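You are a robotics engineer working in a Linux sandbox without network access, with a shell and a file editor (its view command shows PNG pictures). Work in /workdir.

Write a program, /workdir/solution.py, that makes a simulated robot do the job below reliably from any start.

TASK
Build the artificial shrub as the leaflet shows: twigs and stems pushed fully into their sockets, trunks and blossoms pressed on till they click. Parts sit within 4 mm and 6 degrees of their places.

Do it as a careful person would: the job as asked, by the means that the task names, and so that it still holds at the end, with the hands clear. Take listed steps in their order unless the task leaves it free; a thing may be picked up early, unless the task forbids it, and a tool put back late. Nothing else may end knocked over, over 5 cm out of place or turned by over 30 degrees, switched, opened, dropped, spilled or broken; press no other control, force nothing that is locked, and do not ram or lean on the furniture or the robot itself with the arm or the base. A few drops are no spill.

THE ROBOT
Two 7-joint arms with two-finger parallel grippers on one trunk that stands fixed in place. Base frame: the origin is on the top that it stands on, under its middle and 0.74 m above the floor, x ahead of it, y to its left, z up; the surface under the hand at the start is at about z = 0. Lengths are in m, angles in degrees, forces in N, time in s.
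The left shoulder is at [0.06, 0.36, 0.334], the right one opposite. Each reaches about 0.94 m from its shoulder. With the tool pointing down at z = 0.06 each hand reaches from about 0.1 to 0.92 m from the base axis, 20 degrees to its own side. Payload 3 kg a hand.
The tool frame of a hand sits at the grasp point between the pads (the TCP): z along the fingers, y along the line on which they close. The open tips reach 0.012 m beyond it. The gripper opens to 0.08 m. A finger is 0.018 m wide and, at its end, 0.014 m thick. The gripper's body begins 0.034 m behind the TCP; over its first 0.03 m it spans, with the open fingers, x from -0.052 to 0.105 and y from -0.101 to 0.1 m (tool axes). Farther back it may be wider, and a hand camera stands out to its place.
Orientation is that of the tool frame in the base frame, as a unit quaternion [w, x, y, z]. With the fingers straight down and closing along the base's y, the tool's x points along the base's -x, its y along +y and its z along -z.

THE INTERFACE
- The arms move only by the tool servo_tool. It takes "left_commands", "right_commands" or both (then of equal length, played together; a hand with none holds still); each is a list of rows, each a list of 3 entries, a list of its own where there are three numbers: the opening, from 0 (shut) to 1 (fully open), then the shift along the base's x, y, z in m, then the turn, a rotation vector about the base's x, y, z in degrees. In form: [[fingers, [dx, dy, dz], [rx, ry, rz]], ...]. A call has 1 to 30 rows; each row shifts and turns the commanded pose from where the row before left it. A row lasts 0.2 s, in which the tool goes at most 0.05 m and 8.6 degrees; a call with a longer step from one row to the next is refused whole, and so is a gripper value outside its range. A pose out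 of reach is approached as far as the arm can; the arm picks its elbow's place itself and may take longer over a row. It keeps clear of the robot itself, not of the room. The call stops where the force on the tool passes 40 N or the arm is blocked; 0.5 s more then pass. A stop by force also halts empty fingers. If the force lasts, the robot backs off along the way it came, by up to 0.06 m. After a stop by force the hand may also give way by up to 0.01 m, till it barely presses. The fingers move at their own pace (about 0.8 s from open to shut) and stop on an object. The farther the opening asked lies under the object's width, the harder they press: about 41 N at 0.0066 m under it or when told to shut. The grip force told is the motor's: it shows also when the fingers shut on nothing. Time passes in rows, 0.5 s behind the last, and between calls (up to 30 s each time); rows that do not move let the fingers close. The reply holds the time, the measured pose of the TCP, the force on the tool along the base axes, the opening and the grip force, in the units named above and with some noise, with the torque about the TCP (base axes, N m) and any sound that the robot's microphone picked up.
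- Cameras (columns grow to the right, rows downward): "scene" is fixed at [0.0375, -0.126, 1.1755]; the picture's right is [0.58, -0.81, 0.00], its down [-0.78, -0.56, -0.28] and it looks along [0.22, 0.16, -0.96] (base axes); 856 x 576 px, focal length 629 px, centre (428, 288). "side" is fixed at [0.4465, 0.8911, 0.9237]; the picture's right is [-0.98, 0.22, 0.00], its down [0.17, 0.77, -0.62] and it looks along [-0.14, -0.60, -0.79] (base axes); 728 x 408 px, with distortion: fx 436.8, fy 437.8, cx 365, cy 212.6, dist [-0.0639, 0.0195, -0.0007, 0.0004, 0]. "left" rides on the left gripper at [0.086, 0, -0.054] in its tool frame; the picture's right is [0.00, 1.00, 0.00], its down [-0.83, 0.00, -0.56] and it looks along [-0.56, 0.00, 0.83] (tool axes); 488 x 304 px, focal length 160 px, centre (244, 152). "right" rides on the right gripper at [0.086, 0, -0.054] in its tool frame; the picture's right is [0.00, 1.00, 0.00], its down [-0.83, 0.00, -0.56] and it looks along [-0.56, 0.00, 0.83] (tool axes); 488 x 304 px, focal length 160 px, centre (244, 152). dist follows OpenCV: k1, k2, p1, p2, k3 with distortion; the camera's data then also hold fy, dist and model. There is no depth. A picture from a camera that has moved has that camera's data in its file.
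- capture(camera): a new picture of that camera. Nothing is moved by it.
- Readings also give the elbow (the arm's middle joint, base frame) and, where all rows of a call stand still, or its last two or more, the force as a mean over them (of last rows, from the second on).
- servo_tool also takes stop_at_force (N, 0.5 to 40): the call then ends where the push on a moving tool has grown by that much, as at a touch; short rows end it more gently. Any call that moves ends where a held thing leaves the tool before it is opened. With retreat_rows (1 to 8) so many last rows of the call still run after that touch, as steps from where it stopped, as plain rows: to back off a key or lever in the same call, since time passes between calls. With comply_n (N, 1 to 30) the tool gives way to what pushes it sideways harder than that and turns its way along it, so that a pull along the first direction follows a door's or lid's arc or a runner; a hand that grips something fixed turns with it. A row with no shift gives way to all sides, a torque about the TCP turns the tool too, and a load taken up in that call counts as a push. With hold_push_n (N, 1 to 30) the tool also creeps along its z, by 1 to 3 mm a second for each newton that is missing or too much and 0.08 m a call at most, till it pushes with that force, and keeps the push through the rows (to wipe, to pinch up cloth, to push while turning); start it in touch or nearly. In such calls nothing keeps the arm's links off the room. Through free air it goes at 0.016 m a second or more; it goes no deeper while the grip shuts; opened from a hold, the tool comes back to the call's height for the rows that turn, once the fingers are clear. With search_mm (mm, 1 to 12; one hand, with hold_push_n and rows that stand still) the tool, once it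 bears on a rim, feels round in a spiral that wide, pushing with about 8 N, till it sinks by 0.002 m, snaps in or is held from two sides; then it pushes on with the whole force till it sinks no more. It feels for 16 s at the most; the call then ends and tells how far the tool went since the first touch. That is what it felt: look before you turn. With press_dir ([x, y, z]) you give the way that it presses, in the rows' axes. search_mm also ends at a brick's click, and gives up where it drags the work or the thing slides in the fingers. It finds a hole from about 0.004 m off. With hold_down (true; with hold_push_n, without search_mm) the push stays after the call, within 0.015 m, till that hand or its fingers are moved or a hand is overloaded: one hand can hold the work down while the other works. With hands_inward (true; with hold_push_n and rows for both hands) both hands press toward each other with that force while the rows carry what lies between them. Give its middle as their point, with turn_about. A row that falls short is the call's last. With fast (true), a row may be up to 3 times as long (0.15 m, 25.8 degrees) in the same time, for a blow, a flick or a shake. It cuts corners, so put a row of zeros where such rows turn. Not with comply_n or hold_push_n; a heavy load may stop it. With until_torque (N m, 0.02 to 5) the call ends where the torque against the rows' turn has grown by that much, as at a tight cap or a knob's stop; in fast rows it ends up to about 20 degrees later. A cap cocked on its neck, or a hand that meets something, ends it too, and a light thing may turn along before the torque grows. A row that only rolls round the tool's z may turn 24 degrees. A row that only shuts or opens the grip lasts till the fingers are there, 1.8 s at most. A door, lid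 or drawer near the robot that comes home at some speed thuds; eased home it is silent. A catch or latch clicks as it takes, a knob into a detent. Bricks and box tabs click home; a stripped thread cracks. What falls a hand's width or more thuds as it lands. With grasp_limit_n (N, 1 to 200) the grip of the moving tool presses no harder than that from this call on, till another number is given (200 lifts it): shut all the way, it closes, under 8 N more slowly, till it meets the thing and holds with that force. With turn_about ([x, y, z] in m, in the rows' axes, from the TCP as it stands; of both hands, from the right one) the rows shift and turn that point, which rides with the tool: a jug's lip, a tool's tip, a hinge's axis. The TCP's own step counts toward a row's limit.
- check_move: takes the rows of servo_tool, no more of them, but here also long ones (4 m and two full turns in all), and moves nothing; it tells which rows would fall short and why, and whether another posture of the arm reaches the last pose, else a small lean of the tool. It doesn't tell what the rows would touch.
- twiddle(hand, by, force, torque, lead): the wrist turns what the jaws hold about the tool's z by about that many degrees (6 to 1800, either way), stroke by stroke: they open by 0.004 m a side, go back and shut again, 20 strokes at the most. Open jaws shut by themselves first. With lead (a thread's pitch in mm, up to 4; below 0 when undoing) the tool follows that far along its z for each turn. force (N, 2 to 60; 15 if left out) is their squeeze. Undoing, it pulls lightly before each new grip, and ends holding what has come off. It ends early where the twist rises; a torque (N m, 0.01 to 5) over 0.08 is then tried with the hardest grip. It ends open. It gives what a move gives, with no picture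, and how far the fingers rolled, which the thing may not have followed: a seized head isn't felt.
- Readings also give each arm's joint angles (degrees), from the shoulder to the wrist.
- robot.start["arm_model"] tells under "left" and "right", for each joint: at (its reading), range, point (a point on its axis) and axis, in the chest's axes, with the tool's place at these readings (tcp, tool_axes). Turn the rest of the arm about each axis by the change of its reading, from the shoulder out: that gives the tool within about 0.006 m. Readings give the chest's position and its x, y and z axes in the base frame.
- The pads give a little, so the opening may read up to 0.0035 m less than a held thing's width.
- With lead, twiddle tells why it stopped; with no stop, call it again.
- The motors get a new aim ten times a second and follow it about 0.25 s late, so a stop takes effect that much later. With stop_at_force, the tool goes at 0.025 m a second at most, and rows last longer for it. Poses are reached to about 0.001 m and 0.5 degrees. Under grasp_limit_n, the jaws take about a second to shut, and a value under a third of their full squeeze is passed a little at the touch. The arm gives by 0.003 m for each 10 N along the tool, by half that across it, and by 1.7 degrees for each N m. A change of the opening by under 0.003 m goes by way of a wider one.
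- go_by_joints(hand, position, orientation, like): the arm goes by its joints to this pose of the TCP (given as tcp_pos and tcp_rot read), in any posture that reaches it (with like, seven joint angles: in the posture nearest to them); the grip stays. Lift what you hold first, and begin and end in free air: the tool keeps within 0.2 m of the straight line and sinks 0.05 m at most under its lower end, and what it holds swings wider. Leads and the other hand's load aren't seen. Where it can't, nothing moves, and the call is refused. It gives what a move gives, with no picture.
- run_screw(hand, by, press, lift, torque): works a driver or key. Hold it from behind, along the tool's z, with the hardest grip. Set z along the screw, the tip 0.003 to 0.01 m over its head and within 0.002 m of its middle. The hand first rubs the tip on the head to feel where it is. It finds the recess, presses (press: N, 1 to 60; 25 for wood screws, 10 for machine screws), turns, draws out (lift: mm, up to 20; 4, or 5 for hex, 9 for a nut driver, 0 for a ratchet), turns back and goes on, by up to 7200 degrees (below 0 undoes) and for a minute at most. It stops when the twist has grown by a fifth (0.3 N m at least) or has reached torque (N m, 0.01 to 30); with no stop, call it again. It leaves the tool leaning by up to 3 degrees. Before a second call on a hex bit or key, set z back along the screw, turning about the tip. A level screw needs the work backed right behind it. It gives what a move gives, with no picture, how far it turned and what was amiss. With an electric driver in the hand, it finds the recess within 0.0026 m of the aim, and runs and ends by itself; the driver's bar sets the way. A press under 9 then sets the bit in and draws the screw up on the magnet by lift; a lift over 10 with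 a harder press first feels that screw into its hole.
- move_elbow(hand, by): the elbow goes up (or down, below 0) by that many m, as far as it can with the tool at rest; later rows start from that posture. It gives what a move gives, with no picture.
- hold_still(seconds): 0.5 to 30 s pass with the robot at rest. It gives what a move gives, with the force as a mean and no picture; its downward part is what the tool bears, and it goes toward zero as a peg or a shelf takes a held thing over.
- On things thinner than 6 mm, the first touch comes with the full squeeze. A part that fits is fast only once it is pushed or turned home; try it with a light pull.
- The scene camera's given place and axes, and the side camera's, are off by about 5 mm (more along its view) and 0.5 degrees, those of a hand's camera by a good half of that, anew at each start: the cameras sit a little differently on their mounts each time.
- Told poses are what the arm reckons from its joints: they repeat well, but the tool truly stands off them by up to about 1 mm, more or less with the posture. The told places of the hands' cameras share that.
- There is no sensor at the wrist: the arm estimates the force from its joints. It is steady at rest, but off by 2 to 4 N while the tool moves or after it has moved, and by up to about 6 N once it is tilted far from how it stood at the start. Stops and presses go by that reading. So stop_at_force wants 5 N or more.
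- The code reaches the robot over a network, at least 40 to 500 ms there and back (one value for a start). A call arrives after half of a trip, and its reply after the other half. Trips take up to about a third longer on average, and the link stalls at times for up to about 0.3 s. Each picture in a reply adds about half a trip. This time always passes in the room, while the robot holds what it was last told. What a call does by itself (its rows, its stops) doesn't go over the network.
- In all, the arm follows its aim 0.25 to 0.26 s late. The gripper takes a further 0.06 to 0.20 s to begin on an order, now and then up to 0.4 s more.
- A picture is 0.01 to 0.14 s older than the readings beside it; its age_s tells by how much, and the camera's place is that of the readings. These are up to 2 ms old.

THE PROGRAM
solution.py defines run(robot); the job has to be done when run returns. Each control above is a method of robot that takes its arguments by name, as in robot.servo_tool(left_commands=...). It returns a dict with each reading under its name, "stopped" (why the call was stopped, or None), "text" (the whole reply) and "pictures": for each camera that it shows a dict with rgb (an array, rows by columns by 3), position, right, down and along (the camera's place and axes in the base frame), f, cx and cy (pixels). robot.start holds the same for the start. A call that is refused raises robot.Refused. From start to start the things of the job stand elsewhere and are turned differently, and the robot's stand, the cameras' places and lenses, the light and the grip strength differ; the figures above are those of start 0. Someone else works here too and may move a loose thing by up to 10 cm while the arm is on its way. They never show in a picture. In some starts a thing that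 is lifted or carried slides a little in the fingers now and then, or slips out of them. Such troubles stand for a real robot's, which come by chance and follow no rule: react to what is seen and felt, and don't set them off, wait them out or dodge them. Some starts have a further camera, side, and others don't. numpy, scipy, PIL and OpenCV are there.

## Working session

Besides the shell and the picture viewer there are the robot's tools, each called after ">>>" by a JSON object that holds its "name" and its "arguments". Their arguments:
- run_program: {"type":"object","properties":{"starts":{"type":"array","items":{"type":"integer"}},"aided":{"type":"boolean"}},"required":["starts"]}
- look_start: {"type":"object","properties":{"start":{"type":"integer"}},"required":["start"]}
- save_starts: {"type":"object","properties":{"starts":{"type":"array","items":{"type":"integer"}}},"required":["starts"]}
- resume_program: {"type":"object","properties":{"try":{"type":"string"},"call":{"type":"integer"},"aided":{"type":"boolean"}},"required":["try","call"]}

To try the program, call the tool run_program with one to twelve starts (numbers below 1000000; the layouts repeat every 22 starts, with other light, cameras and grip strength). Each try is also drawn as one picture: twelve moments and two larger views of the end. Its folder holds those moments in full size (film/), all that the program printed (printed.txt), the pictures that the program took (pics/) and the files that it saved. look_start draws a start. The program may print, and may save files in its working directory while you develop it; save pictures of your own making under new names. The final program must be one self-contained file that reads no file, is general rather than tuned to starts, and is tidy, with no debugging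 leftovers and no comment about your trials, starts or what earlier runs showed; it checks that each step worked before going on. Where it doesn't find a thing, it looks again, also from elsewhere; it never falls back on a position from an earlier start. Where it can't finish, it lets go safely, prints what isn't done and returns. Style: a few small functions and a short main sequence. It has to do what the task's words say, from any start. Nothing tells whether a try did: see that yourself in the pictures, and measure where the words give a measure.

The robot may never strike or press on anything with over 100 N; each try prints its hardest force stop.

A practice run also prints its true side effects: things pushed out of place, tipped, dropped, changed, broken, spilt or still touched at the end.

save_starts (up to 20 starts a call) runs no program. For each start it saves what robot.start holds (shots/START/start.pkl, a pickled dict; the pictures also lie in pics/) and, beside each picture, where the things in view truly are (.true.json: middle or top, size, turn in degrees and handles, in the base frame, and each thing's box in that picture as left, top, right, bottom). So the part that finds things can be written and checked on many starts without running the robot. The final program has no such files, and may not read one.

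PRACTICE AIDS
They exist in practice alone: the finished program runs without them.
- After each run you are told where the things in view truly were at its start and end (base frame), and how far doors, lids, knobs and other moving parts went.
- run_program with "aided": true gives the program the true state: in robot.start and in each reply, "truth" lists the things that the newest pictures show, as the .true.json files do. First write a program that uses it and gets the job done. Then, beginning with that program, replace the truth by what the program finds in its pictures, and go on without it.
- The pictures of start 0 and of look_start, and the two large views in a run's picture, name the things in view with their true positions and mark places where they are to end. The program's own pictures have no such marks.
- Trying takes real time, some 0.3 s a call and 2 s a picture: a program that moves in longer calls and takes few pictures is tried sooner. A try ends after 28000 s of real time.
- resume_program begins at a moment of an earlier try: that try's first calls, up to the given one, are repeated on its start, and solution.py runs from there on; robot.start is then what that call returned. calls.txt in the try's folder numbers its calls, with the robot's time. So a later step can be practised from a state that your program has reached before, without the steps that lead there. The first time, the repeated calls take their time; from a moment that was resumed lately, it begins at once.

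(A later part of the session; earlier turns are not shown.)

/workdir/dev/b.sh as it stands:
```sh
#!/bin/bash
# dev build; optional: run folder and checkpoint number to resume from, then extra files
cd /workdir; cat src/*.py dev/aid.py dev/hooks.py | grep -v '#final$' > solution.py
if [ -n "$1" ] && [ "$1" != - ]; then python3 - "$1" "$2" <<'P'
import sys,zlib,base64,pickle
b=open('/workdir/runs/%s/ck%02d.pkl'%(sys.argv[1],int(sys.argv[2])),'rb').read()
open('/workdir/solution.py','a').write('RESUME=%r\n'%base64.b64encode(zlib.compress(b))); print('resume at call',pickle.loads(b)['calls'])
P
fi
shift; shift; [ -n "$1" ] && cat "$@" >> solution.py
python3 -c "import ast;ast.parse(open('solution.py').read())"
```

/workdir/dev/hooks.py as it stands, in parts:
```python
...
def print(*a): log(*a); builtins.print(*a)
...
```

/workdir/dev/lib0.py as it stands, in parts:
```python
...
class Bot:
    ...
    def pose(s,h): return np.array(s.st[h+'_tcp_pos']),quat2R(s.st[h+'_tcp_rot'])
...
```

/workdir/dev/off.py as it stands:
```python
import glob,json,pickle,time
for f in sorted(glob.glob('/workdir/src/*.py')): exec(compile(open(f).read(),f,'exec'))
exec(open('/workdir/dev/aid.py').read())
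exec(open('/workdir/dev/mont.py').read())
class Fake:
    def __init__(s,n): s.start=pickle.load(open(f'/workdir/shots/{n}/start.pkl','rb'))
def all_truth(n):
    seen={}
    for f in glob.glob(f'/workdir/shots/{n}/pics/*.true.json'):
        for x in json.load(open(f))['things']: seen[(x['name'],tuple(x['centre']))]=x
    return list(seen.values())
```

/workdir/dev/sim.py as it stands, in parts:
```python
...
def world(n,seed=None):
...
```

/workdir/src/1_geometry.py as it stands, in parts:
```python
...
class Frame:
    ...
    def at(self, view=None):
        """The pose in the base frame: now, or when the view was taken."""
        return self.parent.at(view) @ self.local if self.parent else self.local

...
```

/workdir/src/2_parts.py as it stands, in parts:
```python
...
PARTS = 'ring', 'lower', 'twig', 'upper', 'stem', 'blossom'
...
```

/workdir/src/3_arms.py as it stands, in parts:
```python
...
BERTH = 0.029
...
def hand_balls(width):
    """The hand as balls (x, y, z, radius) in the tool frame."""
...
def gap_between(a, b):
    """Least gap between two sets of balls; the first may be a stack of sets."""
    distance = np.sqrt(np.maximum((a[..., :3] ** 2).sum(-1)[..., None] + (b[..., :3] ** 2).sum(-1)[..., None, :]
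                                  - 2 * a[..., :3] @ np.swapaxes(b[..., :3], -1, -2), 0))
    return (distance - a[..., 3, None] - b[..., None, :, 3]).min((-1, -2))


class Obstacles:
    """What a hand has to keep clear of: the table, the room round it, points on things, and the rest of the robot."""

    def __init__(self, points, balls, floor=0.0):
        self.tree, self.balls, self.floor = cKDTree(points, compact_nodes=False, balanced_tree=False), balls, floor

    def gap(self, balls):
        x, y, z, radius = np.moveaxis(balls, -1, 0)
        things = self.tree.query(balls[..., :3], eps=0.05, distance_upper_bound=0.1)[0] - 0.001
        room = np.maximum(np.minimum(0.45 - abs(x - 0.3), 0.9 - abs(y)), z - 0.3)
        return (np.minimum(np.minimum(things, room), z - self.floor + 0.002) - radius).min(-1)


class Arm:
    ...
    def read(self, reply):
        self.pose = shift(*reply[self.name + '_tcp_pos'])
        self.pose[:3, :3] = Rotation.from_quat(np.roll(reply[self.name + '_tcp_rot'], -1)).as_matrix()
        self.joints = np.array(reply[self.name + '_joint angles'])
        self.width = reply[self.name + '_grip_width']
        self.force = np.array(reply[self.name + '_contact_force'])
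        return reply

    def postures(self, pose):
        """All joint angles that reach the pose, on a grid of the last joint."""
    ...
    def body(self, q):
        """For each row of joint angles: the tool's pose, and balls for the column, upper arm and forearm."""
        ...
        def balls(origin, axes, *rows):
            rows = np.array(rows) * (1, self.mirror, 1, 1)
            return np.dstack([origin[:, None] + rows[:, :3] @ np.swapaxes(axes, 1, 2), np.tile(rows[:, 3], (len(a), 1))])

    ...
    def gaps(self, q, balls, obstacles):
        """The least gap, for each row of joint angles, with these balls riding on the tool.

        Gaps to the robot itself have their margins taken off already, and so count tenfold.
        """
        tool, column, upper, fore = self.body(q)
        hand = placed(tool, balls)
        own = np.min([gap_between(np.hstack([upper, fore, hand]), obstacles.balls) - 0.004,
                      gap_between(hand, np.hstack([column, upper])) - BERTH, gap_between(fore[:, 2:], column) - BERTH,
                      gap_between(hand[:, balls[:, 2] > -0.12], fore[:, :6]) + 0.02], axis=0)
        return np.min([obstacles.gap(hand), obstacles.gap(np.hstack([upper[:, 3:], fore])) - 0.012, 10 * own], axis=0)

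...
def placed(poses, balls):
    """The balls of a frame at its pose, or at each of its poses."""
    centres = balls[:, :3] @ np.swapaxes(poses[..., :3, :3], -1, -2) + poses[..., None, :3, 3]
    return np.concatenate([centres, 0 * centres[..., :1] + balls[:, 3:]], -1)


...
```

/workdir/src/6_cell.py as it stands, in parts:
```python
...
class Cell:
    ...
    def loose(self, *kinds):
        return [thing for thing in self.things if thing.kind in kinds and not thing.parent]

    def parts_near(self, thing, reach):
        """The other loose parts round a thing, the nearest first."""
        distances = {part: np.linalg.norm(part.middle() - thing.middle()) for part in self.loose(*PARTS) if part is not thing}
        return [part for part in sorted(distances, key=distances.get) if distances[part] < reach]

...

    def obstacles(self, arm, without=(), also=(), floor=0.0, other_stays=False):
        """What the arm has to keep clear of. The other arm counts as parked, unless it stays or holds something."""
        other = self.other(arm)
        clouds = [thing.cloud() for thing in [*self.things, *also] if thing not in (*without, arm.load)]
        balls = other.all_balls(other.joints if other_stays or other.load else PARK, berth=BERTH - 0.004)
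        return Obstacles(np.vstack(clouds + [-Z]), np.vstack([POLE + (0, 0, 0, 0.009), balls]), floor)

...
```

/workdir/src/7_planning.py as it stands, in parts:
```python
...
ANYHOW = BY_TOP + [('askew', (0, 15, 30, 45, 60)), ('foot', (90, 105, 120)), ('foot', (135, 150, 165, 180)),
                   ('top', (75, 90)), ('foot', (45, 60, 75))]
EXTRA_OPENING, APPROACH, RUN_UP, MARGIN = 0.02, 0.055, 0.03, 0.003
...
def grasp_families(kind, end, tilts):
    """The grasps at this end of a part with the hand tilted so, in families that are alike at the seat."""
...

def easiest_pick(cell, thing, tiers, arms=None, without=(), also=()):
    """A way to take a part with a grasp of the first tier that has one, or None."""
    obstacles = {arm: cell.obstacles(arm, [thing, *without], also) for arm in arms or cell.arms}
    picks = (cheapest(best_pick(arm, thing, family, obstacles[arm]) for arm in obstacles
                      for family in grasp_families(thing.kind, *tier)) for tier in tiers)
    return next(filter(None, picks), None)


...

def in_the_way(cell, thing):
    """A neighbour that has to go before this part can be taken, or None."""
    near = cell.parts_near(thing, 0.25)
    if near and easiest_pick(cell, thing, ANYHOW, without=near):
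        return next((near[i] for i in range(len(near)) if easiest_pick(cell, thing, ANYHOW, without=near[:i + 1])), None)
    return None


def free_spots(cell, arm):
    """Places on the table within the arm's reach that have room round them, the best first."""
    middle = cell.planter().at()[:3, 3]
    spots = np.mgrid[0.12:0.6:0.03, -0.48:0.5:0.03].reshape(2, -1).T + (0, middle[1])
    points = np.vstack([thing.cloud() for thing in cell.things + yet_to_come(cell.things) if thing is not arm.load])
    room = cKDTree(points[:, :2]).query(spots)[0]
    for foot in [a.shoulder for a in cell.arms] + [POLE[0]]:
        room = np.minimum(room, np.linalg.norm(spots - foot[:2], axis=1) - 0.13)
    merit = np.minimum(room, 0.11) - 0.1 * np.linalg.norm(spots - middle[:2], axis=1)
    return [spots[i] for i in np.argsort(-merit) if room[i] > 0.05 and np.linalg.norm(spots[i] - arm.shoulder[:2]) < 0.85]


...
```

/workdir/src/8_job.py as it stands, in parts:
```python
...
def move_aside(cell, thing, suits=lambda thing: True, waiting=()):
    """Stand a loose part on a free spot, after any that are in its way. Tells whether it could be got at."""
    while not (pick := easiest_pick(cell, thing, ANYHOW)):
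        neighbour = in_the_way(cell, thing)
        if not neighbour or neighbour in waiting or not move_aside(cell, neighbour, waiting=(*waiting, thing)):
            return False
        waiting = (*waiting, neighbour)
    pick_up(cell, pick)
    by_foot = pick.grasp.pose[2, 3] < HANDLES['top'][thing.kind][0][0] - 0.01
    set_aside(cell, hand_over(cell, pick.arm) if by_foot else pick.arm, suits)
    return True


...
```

View /workdir/tmp/top.png

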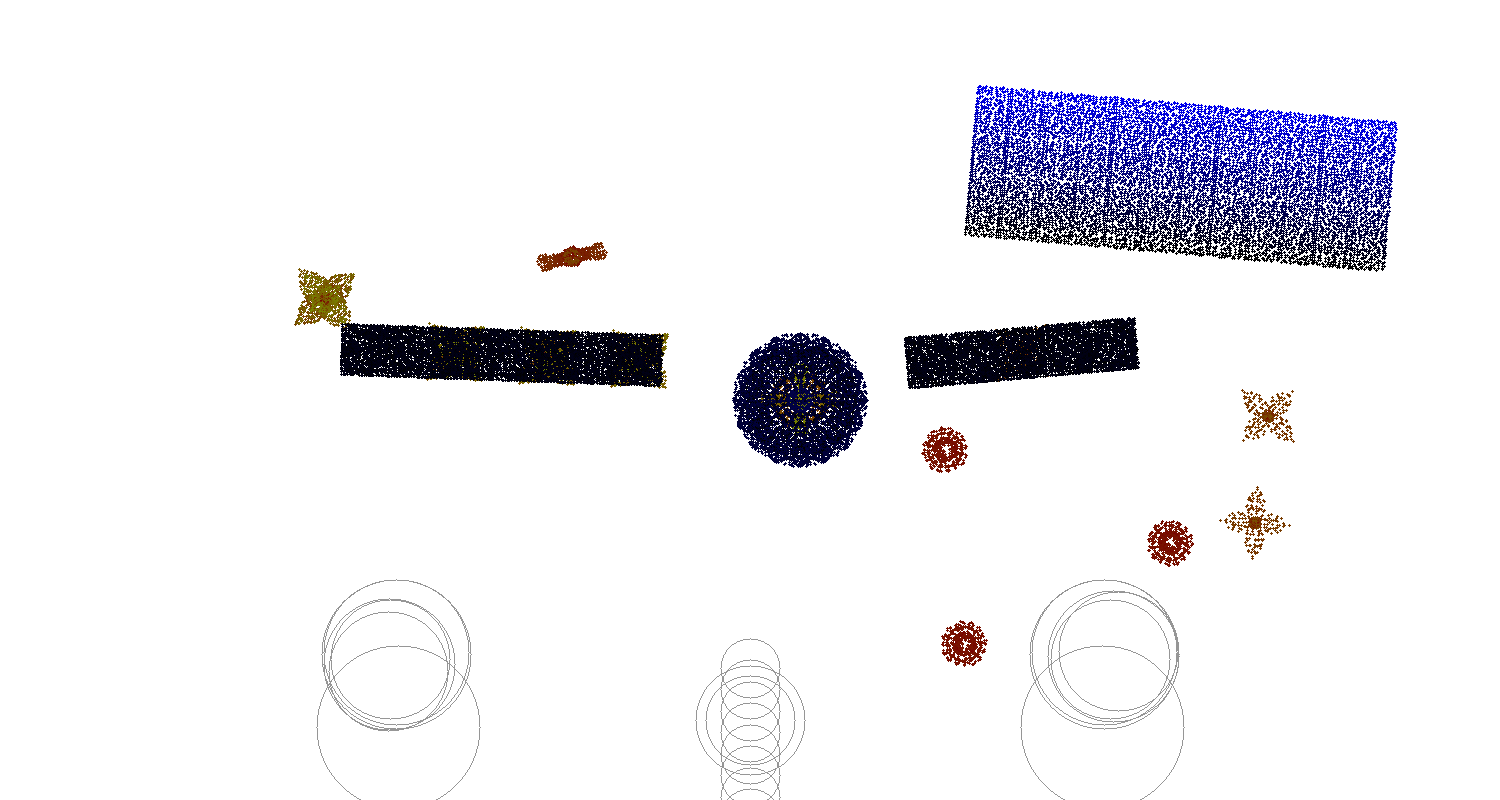

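```bash
cd /workdir; export OMP_NUM_THREADS=1 OPENBLAS_NUM_THREADS=1; grep -n "PICK blossom" -A6 runs/037_start38/log.txt | cut -c1-200 | tail -8; cat > dev/t17.py <<'E'
import sys; __name__='m'
exec(open('/workdir/dev/sim.py').read())
def terms(arm,q,balls,ob):
    tool,column,upper,fore=arm.body(q); hand=placed(tool,balls)
    return np.array([gap_between(np.hstack([upper,fore,hand]),ob.balls)-.004,gap_between(hand,np.hstack([column,upper]))-BERTH,gap_between(fore[:,2:],column)-BERTH,gap_between(hand[:,balls[:,2]>-.12],fore[:,:6])+.02,ob.gap(hand)-.003,ob.gap(np.hstack([upper[:,3:],fore]))-.015]).T*1000
def diag(cell,t,n=4):
    out=[]
    for arm in cell.arms:
        ob=cell.obstacles(arm,[t])
        for tier in ANYHOW:
            for fam in grasp_families(t.kind,*tier):
                for g in fam:
                    T=t.at()@g.pose; b=hand_balls(g.width+EXTRA_OPENING)
                    if ob.gap(placed(T,b))<0: continue
                    q=arm.postures(T)
                    if len(q):
                        G=terms(arm,q,b,ob); i=G.min(1).argmax(); out.append((G[i].min(),arm.name,tier,round(g.pose[2,3]*1000),T[:3,2].round(2),T[:3,0].round(2),G[i].round(),q[i].round()))
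    for a in ('left','right'):
        for o in sorted([o for o in out if o[1]==a],key=lambda o:-o[0])[:n]: print('%.1f'%o[0],*o[1:])
for n,p in ((16,(.177,-.42)),(0,(.046,-.23)),(15,(.184,-.271))):
    cell=world(n); t=min(cell.loose('blossom'),key=lambda t:np.linalg.norm(t.at()[:2,3]-p)); cell.things=[o for o in cell.things if o.kind not in PARTS or o is t]
    print(n,t.at()[:3,3].round(3)); diag(cell,t)
for n in range(22):
    cell=world(n); print(n,[(t.kind,t.at()[:2,3].round(2).tolist(),round(float(d),3)) for t in cell.loose(*PARTS) if (d:=min(np.linalg.norm(t.at()[:2,3]-c) for c in ((.06,.36),(.06,-.36))))<.175 or np.linalg.norm(t.at()[:2,3])<.13])
E
python3 dev/t17.py
```

```text
--
442: 685 #501 PICK blossom [ 0.177 -0.42   0.   ] right tilt -45 h 19 cost 1.4 [-0. -0.  1.]
443- 698 #508     settle blossom [0.4  0.4  0.42 0.4  0.39]
444- 698 #508        loose blossom err [ 0.2 -0.3 -0.5] tilt 0/0 | 
445- 700 #511     settle blossom [0.36 0.38 0.38 0.39 0.36]
446- 700 #511        loose blossom err [ 0.1 -0.3 -0.6] tilt 0/0 | 
447- 702 #512   width 0.0441 F [1.1 2.4 1.6]
448- 704 #513     miss [-0.9  0.6 -1.3] [ 0. -0.  0.]
16 [ 0.177 -0.42   0.   ]
-11.5 left ('top', (45,)) 22 [-0.64 -0.31 -0.71] [-0.64 -0.31  0.71] [-11. 318. 391. 138.   8. 113.] [62. 72. 21. 59. 32. 52. 73.]
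-15.8 left ('top', (30,)) 19 [-0.49 -0.1  -0.87] [ 0.85  0.17 -0.5 ] [-16. 313. 378. 118.   5. 127.] [ 55.  90.  59.  38. -33.  69. -91.]
-16.5 left ('top', (45,)) 19 [-0.64 -0.31 -0.71] [-0.64 -0.31  0.71] [-17. 318. 379. 133.   5. 103.] [53. 77. 37. 59. 12. 48. 81.]
-17.0 left ('top', (30,)) 23 [-0.49 -0.1  -0.87] [ 0.85  0.17 -0.5 ] [-17. 312. 378. 118.   9. 131.] [ 55.  90.  58.  39. -32.  69. -91.]
-0.6 right ('top', (45,)) 22 [-0.69 -0.13 -0.71] [-0.69 -0.13  0.71] [276.  -1.  52. 147.   8. 134.] [ -7.  14.  -5. 170. -23.  40.   1.]
-1.9 right ('top', (45,)) 22 [-0.31  0.64 -0.71] [-0.31  0.64  0.71] [215.  -2.  61.  91.   8. 120.] [ 57.  73. -65. 163.  80. 102. -39.]
-2.9 right ('top', (45,)) 22 [-0.13  0.69 -0.71] [-0.13  0.69  0.71] [276.  -3.  55. 133.   8. 133.] [ -3.  19. -36. 170.  51.  49. -15.]
-2.9 right ('top', (45,)) 22 [-0.71  0.05 -0.71] [-0.71  0.05  0.71] [256.  -3.  53. 130.   8. 132.] [ 40.  22. -43. 169.  19.  42. -23.]
0 [ 0.046 -0.23   0.001]
2.2 left ('top', (30,)) 23 [-0.15 -0.48 -0.87] [ 0.27  0.82 -0.5 ] [  2. 257. 204. 152.   9.  81.] [-158.  -71. -121.  120. -115.   30.   49.]
2.1 left ('top', (30,)) 23 [-0.03 -0.5  -0.87] [ 0.05  0.86 -0.5 ] [  2. 255. 211. 141.   9.  92.] [  31.   60.   53.  120. -119.   29.   77.]
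-0.3 left ('top', (30,)) 19 [-0.15 -0.48 -0.87] [ 0.27  0.82 -0.5 ] [ -0. 256. 208. 152.   5.  77.] [  23.   71.   58.  119. -115.   29.   49.]
-0.8 left ('top', (30,)) 19 [-0.03 -0.5  -0.87] [ 0.05  0.86 -0.5 ] [ -1. 254. 216. 141.   5.  88.] [  32.   61.   52.  119. -119.   29.   77.]
-4.7 right ('top', (45,)) 22 [-0.39 -0.59 -0.71] [-0.39 -0.59  0.71] [  5.  -5.  53. 126.   8.  60.] [146.  28. -51. 167.  55.  57. -23.]
-7.1 right ('top', (45,)) 22 [-0.22 -0.67 -0.71] [-0.22 -0.67  0.71] [ 17.  -7.  67. 134.   8.  60.] [129.  19. -34. 168.  35.  47. -15.]
-8.5 right ('top', (45,)) 22 [-0.04 -0.71 -0.71] [-0.04 -0.71  0.71] [ 20.  -8.  61. 128.   8.   6.] [152.  24. -45. 167.  37.  50. -23.]
-8.7 right ('top', (45,)) 19 [-0.39 -0.59 -0.71] [-0.39 -0.59  0.71] [ 15.  -9.  58. 130.   5.  82.] [-47. -22. 139. 168.  50.  51. -19.]
15 [ 0.184 -0.271  0.   ]
9.1 left ('top', (30,)) 23 [-0.49 -0.12 -0.87] [ 0.84  0.21 -0.5 ] [ 22. 303. 304. 142.   9. 144.] [  44.   52.   32.  102.    9.   37. -107.]
9.1 left ('top', (30,)) 23 [-0.5   0.01 -0.87] [ 0.87 -0.02 -0.5 ] [ 18. 319. 301. 135.   9. 141.] [-147.  -63. -133.   94.  -18.   50. -103.]
9.1 left ('top', (30,)) 23 [-0.14 -0.48 -0.87] [ 0.24  0.83 -0.5 ] [ 16. 269. 230. 150.   9.  21.] [  10.   84.   65.  110. -104.   36.   21.]
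7.4 left ('top', (0, 15)) 24 [-0.26  0.   -0.97] [ 0.97 -0.02 -0.26] [  7. 314. 276. 119.  10. 149.] [ 26.  71.  59.  96. -54.  54. -79.]
3.8 right ('top', (45,)) 22 [-0.36 -0.61 -0.71] [-0.36 -0.61  0.71] [118.  12.  80. 135.   4. 133.] [ 86.  19. -33. 166.   6.  43. -15.]
2.8 right ('top', (45,)) 19 [-0.36 -0.61 -0.71] [-0.36 -0.61  0.71] [126.   7.  15. 139.   3. 128.] [ 159.  -30. -130.  163.  -49.   58.   25.]
2.2 right ('top', (45,)) 22 [-0.62 -0.34 -0.71] [-0.62 -0.34  0.71] [157.  10.  82. 151.   2. 134.] [  6.  17.  22. 165.  -8.  44.   9.]
1.0 right ('top', (45,)) 19 [-0.62 -0.34 -0.71] [-0.62 -0.34  0.71] [157.   5.  89. 150.   1. 131.] [ 18.  17.  12. 166.  -3.  43.   5.]
0 [('lower', [0.18, 0.46], 0.157), ('blossom', [0.05, -0.23], 0.131)]
1 [('lower', [0.16, 0.21], 0.174), ('blossom', [0.16, -0.22], 0.173)]
2 [('stem', [0.15, -0.21], 0.169), ('stem', [0.2, -0.4], 0.148)]
3 [('stem', [0.07, -0.21], 0.155), ('lower', [0.07, 0.22], 0.143)]
4 [('lower', [0.1, 0.19], 0.17), ('blossom', [0.19, -0.45], 0.157)]
5 [('lower', [0.18, 0.23], 0.174), ('blossom', [0.17, -0.25], 0.151)]
6 [('blossom', [0.22, -0.3], 0.169)]
7 [('blossom', [0.16, -0.26], 0.144), ('lower', [0.16, 0.5], 0.174)]
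8 [('lower', [0.13, 0.49], 0.148), ('blossom', [0.14, -0.25], 0.133)]
9 [('stem', [0.14, -0.49], 0.147)]
10 [('ring', [0.21, -0.27], 0.174), ('upper', [0.14, 0.24], 0.147)]
11 [('ring', [0.16, -0.25], 0.15), ('blossom', [0.04, -0.09], 0.27)]
12 [('twig', [0.22, 0.41], 0.168), ('stem', [0.23, -0.36], 0.167), ('lower', [0.09, 0.21], 0.152)]
13 [('ring', [0.23, -0.37], 0.169), ('blossom', [0.05, -0.21], 0.154)]
14 [('twig', [0.17, 0.47], 0.157), ('stem', [0.2, -0.29], 0.159), ('lower', [0.2, 0.31], 0.149)]
15 [('blossom', [0.18, -0.48], 0.167), ('blossom', [0.18, -0.27], 0.153)]
16 [('blossom', [0.18, -0.42], 0.131), ('blossom', [0.08, -0.21], 0.147)]
17 [('blossom', [0.07, -0.23], 0.134)]
18 [('lower', [0.12, 0.2], 0.169), ('blossom', [0.09, -0.22], 0.141)]
19 [('twig', [0.2, 0.46], 0.174), ('blossom', [0.12, 0.05], 0.32)]
20 [('stem', [0.11, -0.22], 0.152)]
21 [('blossom', [0.06, -0.2], 0.155)]
```

```bash
cd /workdir; export OMP_NUM_THREADS=1 OPENBLAS_NUM_THREADS=1; cat > dev/ed.py <<'E'
def sub(path,*pairs):
    path='/workdir/src/'+[f for f in __import__('os').listdir('/workdir/src') if f.startswith(str(path))][0]
    s=open(path).read()
    for a,b in pairs:
        if isinstance(a,tuple): a=s[s.index(a[0]):s.index(a[1],s.index(a[0]))]
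        assert s.count(a)==1,(path,a,s.count(a))
        s=s.replace(a,b)
    open(path,'w').write(s)
E
python3 - <<'E'
exec(open('/workdir/dev/ed.py').read())
sub(3,('''    """What a hand has to keep clear of: the table, the room round it, points on things, and the rest of the robot."""

    def __init__(self, points, balls, floor=0.0):
        self.tree, self.balls, self.floor = cKDTree(points, compact_nodes=False, balanced_tree=False), balls, floor
''','''    """What a hand has to keep clear of: the table, the room round it, points on things, and the rest of the robot.

    The berth round the robot is a little wider than the robot itself asks for, so some of it may be dared.
    """

    def __init__(self, points, balls, floor, dared):
        self.tree = cKDTree(points, compact_nodes=False, balanced_tree=False)
        self.balls, self.floor, self.dared = balls, floor, dared
'''),
("gap_between(hand[:, balls[:, 2] > -0.12], fore[:, :6]) + 0.02], axis=0)","gap_between(hand[:, balls[:, 2] > -0.12], fore[:, :6]) + 0.02], axis=0) + obstacles.dared"))
sub(6,("floor=0.0, other_stays=False):","floor=0.0, dared=0.0, other_stays=False):"),("balls]), floor)","balls]), floor, dared)"))
sub(7,("arms=None, without=(), also=()):","arms=None, without=(), **options):"),("[thing, *without], also) for arm","[thing, *without], **options) for arm"),
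(("def in_the_way(","def free_spots("),'''def any_pick(cell, thing, without=()):
    """Any way to take a part, if need be closer by the robot's body than usual."""
    picks = (easiest_pick(cell, thing, ANYHOW, without=without, dared=dared) for dared in (0, 0.005, 0.012))
    return next(filter(None, picks), None)


def in_the_way(cell, thing):
    """A neighbour that has to go before this part can be taken, or None."""
    near = cell.parts_near(thing, 0.25)
    if near and any_pick(cell, thing, near):
        return next((near[i] for i in range(len(near)) if any_pick(cell, thing, near[:i + 1])), None)
    return None


'''))
sub(8,("while not (pick := easiest_pick(cell, thing, ANYHOW)):","while not (pick := any_pick(cell, thing)):"))
E
(python3 dev/sim.py -v 14 > tmp/s1.txt 2>&1 & python3 dev/sim.py 16 8 > tmp/s2.txt 2>&1; wait); tail -22 tmp/s1.txt | cut -c1-200; cat tmp/s2.txt | cut -c1-300
```

```text
   1 PICK ring [ 0.54  -0.059 -0.   ] right tilt 0 h 18 cost 0.4 [0. 0. 1.]
   2 PICK lower [0.2   0.308 0.   ] right tilt 30 h 95 cost 0.3 [0. 0. 1.]
   3 PICK twig [0.497 0.073 0.   ] right tilt 0 h 133 cost -0.3 None
   4 ASIDE twig [[-0.0, 0.0, 1.0], [0.51, 0.17, 0.0]] 12
  11 PICK twig [0.533 0.356 0.   ] left tilt -15 h 133 cost 0.3 [-0.   0.9  0.5]
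  17 PICK twig [0.51 0.17 0.  ] left tilt 0 h 133 cost 0.1 [-0.  -0.9  0.5]
  20 PICK twig [ 0.388  0.273 -0.   ] right tilt -15 h 133 cost 0.1 [-0.8  0.   0.6]
  22 PICK twig [0.168 0.474 0.   ] left tilt 45 h 137 cost 2.2 [ 0.8 -0.   0.6]
  24 PICK upper [0.147 0.201 0.   ] right tilt 0 h 70 cost -0.3 [0. 0. 1.]
  29 PICK stem [ 0.431 -0.069  0.001] right tilt 0 h 81 cost -0.1 [-0.   0.7  0.7]
  33 PICK stem [ 0.362 -0.278  0.001] left tilt 0 h 81 cost -0.4 [-0.  -0.7  0.7]
  35 PICK stem [ 0.201 -0.286  0.   ] left tilt 15 h 81 cost -0.3 [0. 0. 1.]
  40 PICK blossom [ 0.151 -0.065  0.   ] left tilt -15 h 19 cost 0.2 [-0.   0.7  0.7]
  43 PICK blossom [ 0.3   -0.437  0.   ] right tilt -15 h 19 cost 0.9 [-0.  -0.7  0.7]
  44 PICK blossom [0.181 0.098 0.   ] left tilt 15 h 19 cost 1.6 [0. 0. 1.]
Setback: there is no free way for the left arm.
  54 PICK blossom [0.181 0.098 0.   ] left tilt 15 h 24 cost 2.7 [0. 0. 1.]
Setback: there is no free way for the left arm.
  63 PICK blossom [0.181 0.098 0.   ] left tilt -30 h 19 cost 1.0 [0. 0. 1.]
  65   route 305
  67   route 366
14 ok 67s hops 107 path 49 riR0 loR30 twR0 >aside twL-15 twL0 twR-15 twL45 upR0 stR0 stL0 stL15 blL-15 blR-15 blL15 blL15 blL-30 (r305) (r366)
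16 ok 54s hops 117 path 55 riL0 loR0 blL0 >aside twR-15 twR0 twL-15 twR0 upR0 stL-15 stR-15 stR-30 blR-15 blL30 blR-45 >aside blL0
8 ok 51s hops 107 path 54 riR-15 loL-45 stL0 >aside blR0 >aside twR0 >aside twL-15 twR0 twL15 twL15 upR0 (r169) stL-15 stL0 stL0 blL-15 blL-15 (r73) blL30
```

```bash
cd /workdir; export OMP_NUM_THREADS=1 OPENBLAS_NUM_THREADS=1; (timeout 560 python3 dev/sim.py -r 1 0 2 4 6 8 10 12 14 > tmp/s1.txt 2>&1 & timeout 560 python3 dev/sim.py -r 2 -l blossom,stem 1 3 5 9 11 13 15 > tmp/s2.txt 2>&1; wait); cat tmp/s1.txt tmp/s2.txt | cut -c1-300
```

```text
0 ok 47s hops 113 path 49 riR0 loL-45 twR-15 >aside twL-15 twR0 twL0 (r78) twL0 upR0 (r86) (r99) stL-15 stL0 stR0 blL-15 blL0 blL15
2 ok 47s hops 110 path 48 riR-15 loR-15 stL15 >aside stL30 >aside twL0 twR-15 (r70) twR0 twR15 upL15 (r132) (r75) stR-15 stR0 stR-30 blR-15 blR15 blR-15
4 ok 59s hops 117 path 58 riR-15 loR15 blL0 >aside twR0 >aside twR-15 twR0 twL-15 twL0 upR0 stL0 stR-15 stL15 (r67) blL0 blR0 blL-45 >aside blL0
6 ok 54s hops 122 path 53 riR15 loR15 blL0 >aside blL15 >aside (r96) blL30 >aside twR-15 twL0 twR0 (r80) twR0 upR-15 stR-15 stR-15 stR15 blR-15 (r63) blR0 blL0
Setback: no blossom can be got at.
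Setback: no blossom can be got at.
Setback: no blossom can be got at.
Setback: no blossom can be got at.
Setback: no blossom can be got at.
8 FAIL 91s hops 109 path 50 riR0 loL-30 stL0 >aside twR0 >aside twL-15 twR0 (r128) twL0 twL-15 upR0 (r190) (r87) stL-15 stL0 stL0 blL-15 blR15 (r181) (r160)
10 ok 47s hops 110 path 49 riL0 loR0 twL-15 twL0 twR15 twR0 upR0 stL-15 (r65) stL15 stL-15 blR15 blL15 blR-15 (r308) (r82)
12 ok 64s hops 146 path 72 riR-15 loR-15 blL0 >aside (r101) twR0 >aside blL30 >aside twR-15 twR0 twR15 twR30 upR0 stL0 stL-15 (r121) stL15 blL-15 blR0 blL15 (r263) (r409)
Setback: no lower can be got at.
Setback: no lower can be got at.
Setback: no lower can be got at.
Setback: no lower can be got at.
Setback: no lower can be got at.
14 FAIL 31s hops 15 path 6 riR0 (r143) blR-15 >aside
1 ok 48s hops 125 path 55 riR-15 loR-15 upR0 >aside twR0 >aside stR15 (r100) >aside twL-15 twR15 twL0 twL-30 upL-15 stR-15 stL0 stR-15 blL-15 blR30 (r65) (r75) blR120f blL0 >aside blL0
3 ok 50s hops 140 path 67 riR-30 loR0 twR0 >aside blR165f blL0 >aside stL0 >aside stL-120f stR0 >aside twR-15 twR0 twL-15 twL0 upR-15 stL0 stR0 stR0 (r75) blL0 (r65) (r72) blR0 blR-30
5 ok 51s hops 126 path 58 riL15 loR0 upR0 >aside blR165f blL0 >aside stL15 >aside twL-15 twL15 twR15 twL15 upL0 stR15 stL0 stL-15 blR0 blL0 blL15
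9 ok 52s hops 143 path 64 riL0 loL-30 twR0 >aside twR0 >aside blL0 >aside twR-15 twR15 twL-15 twL15 upR0 stR15 stL15 stR120f stL0 >aside stL0 blL-15 blR15 (r105) blR30
11 ok 55s hops 138 path 59 riL30 >aside riR0 loL-15 twR0 >aside twL-15 twL0 twR0 (r238) twL-15 upL-15 stL-15 stL15 stR105f stL0 >aside stL0 blL-15 blL0 blL-180f blR0 >aside (r81) blR0
13 ok 53s hops 123 path 59 riL15 loL45 upR0 >aside twR0 >aside stR120f stL0 >aside twL-15 twL0 twR-15 twL0 upR0 stR0 stL0 stL-15 blL15 blL30 (r61) blR120f blL0 >aside blL0
15 ok 42s hops 127 path 61 riR-15 loL0 blL0 >aside stL0 >aside blL-165f blR0 >aside stR90f stL0 >aside twR-15 twR0 twL0 twR0 upR15 stR-15 stR0 stL0 blR-15 blR0 blR-15
```

```bash
cd /workdir; bash dev/b.sh; wc solution.py
```

```text
 1726 10719 90985 solution.py
```

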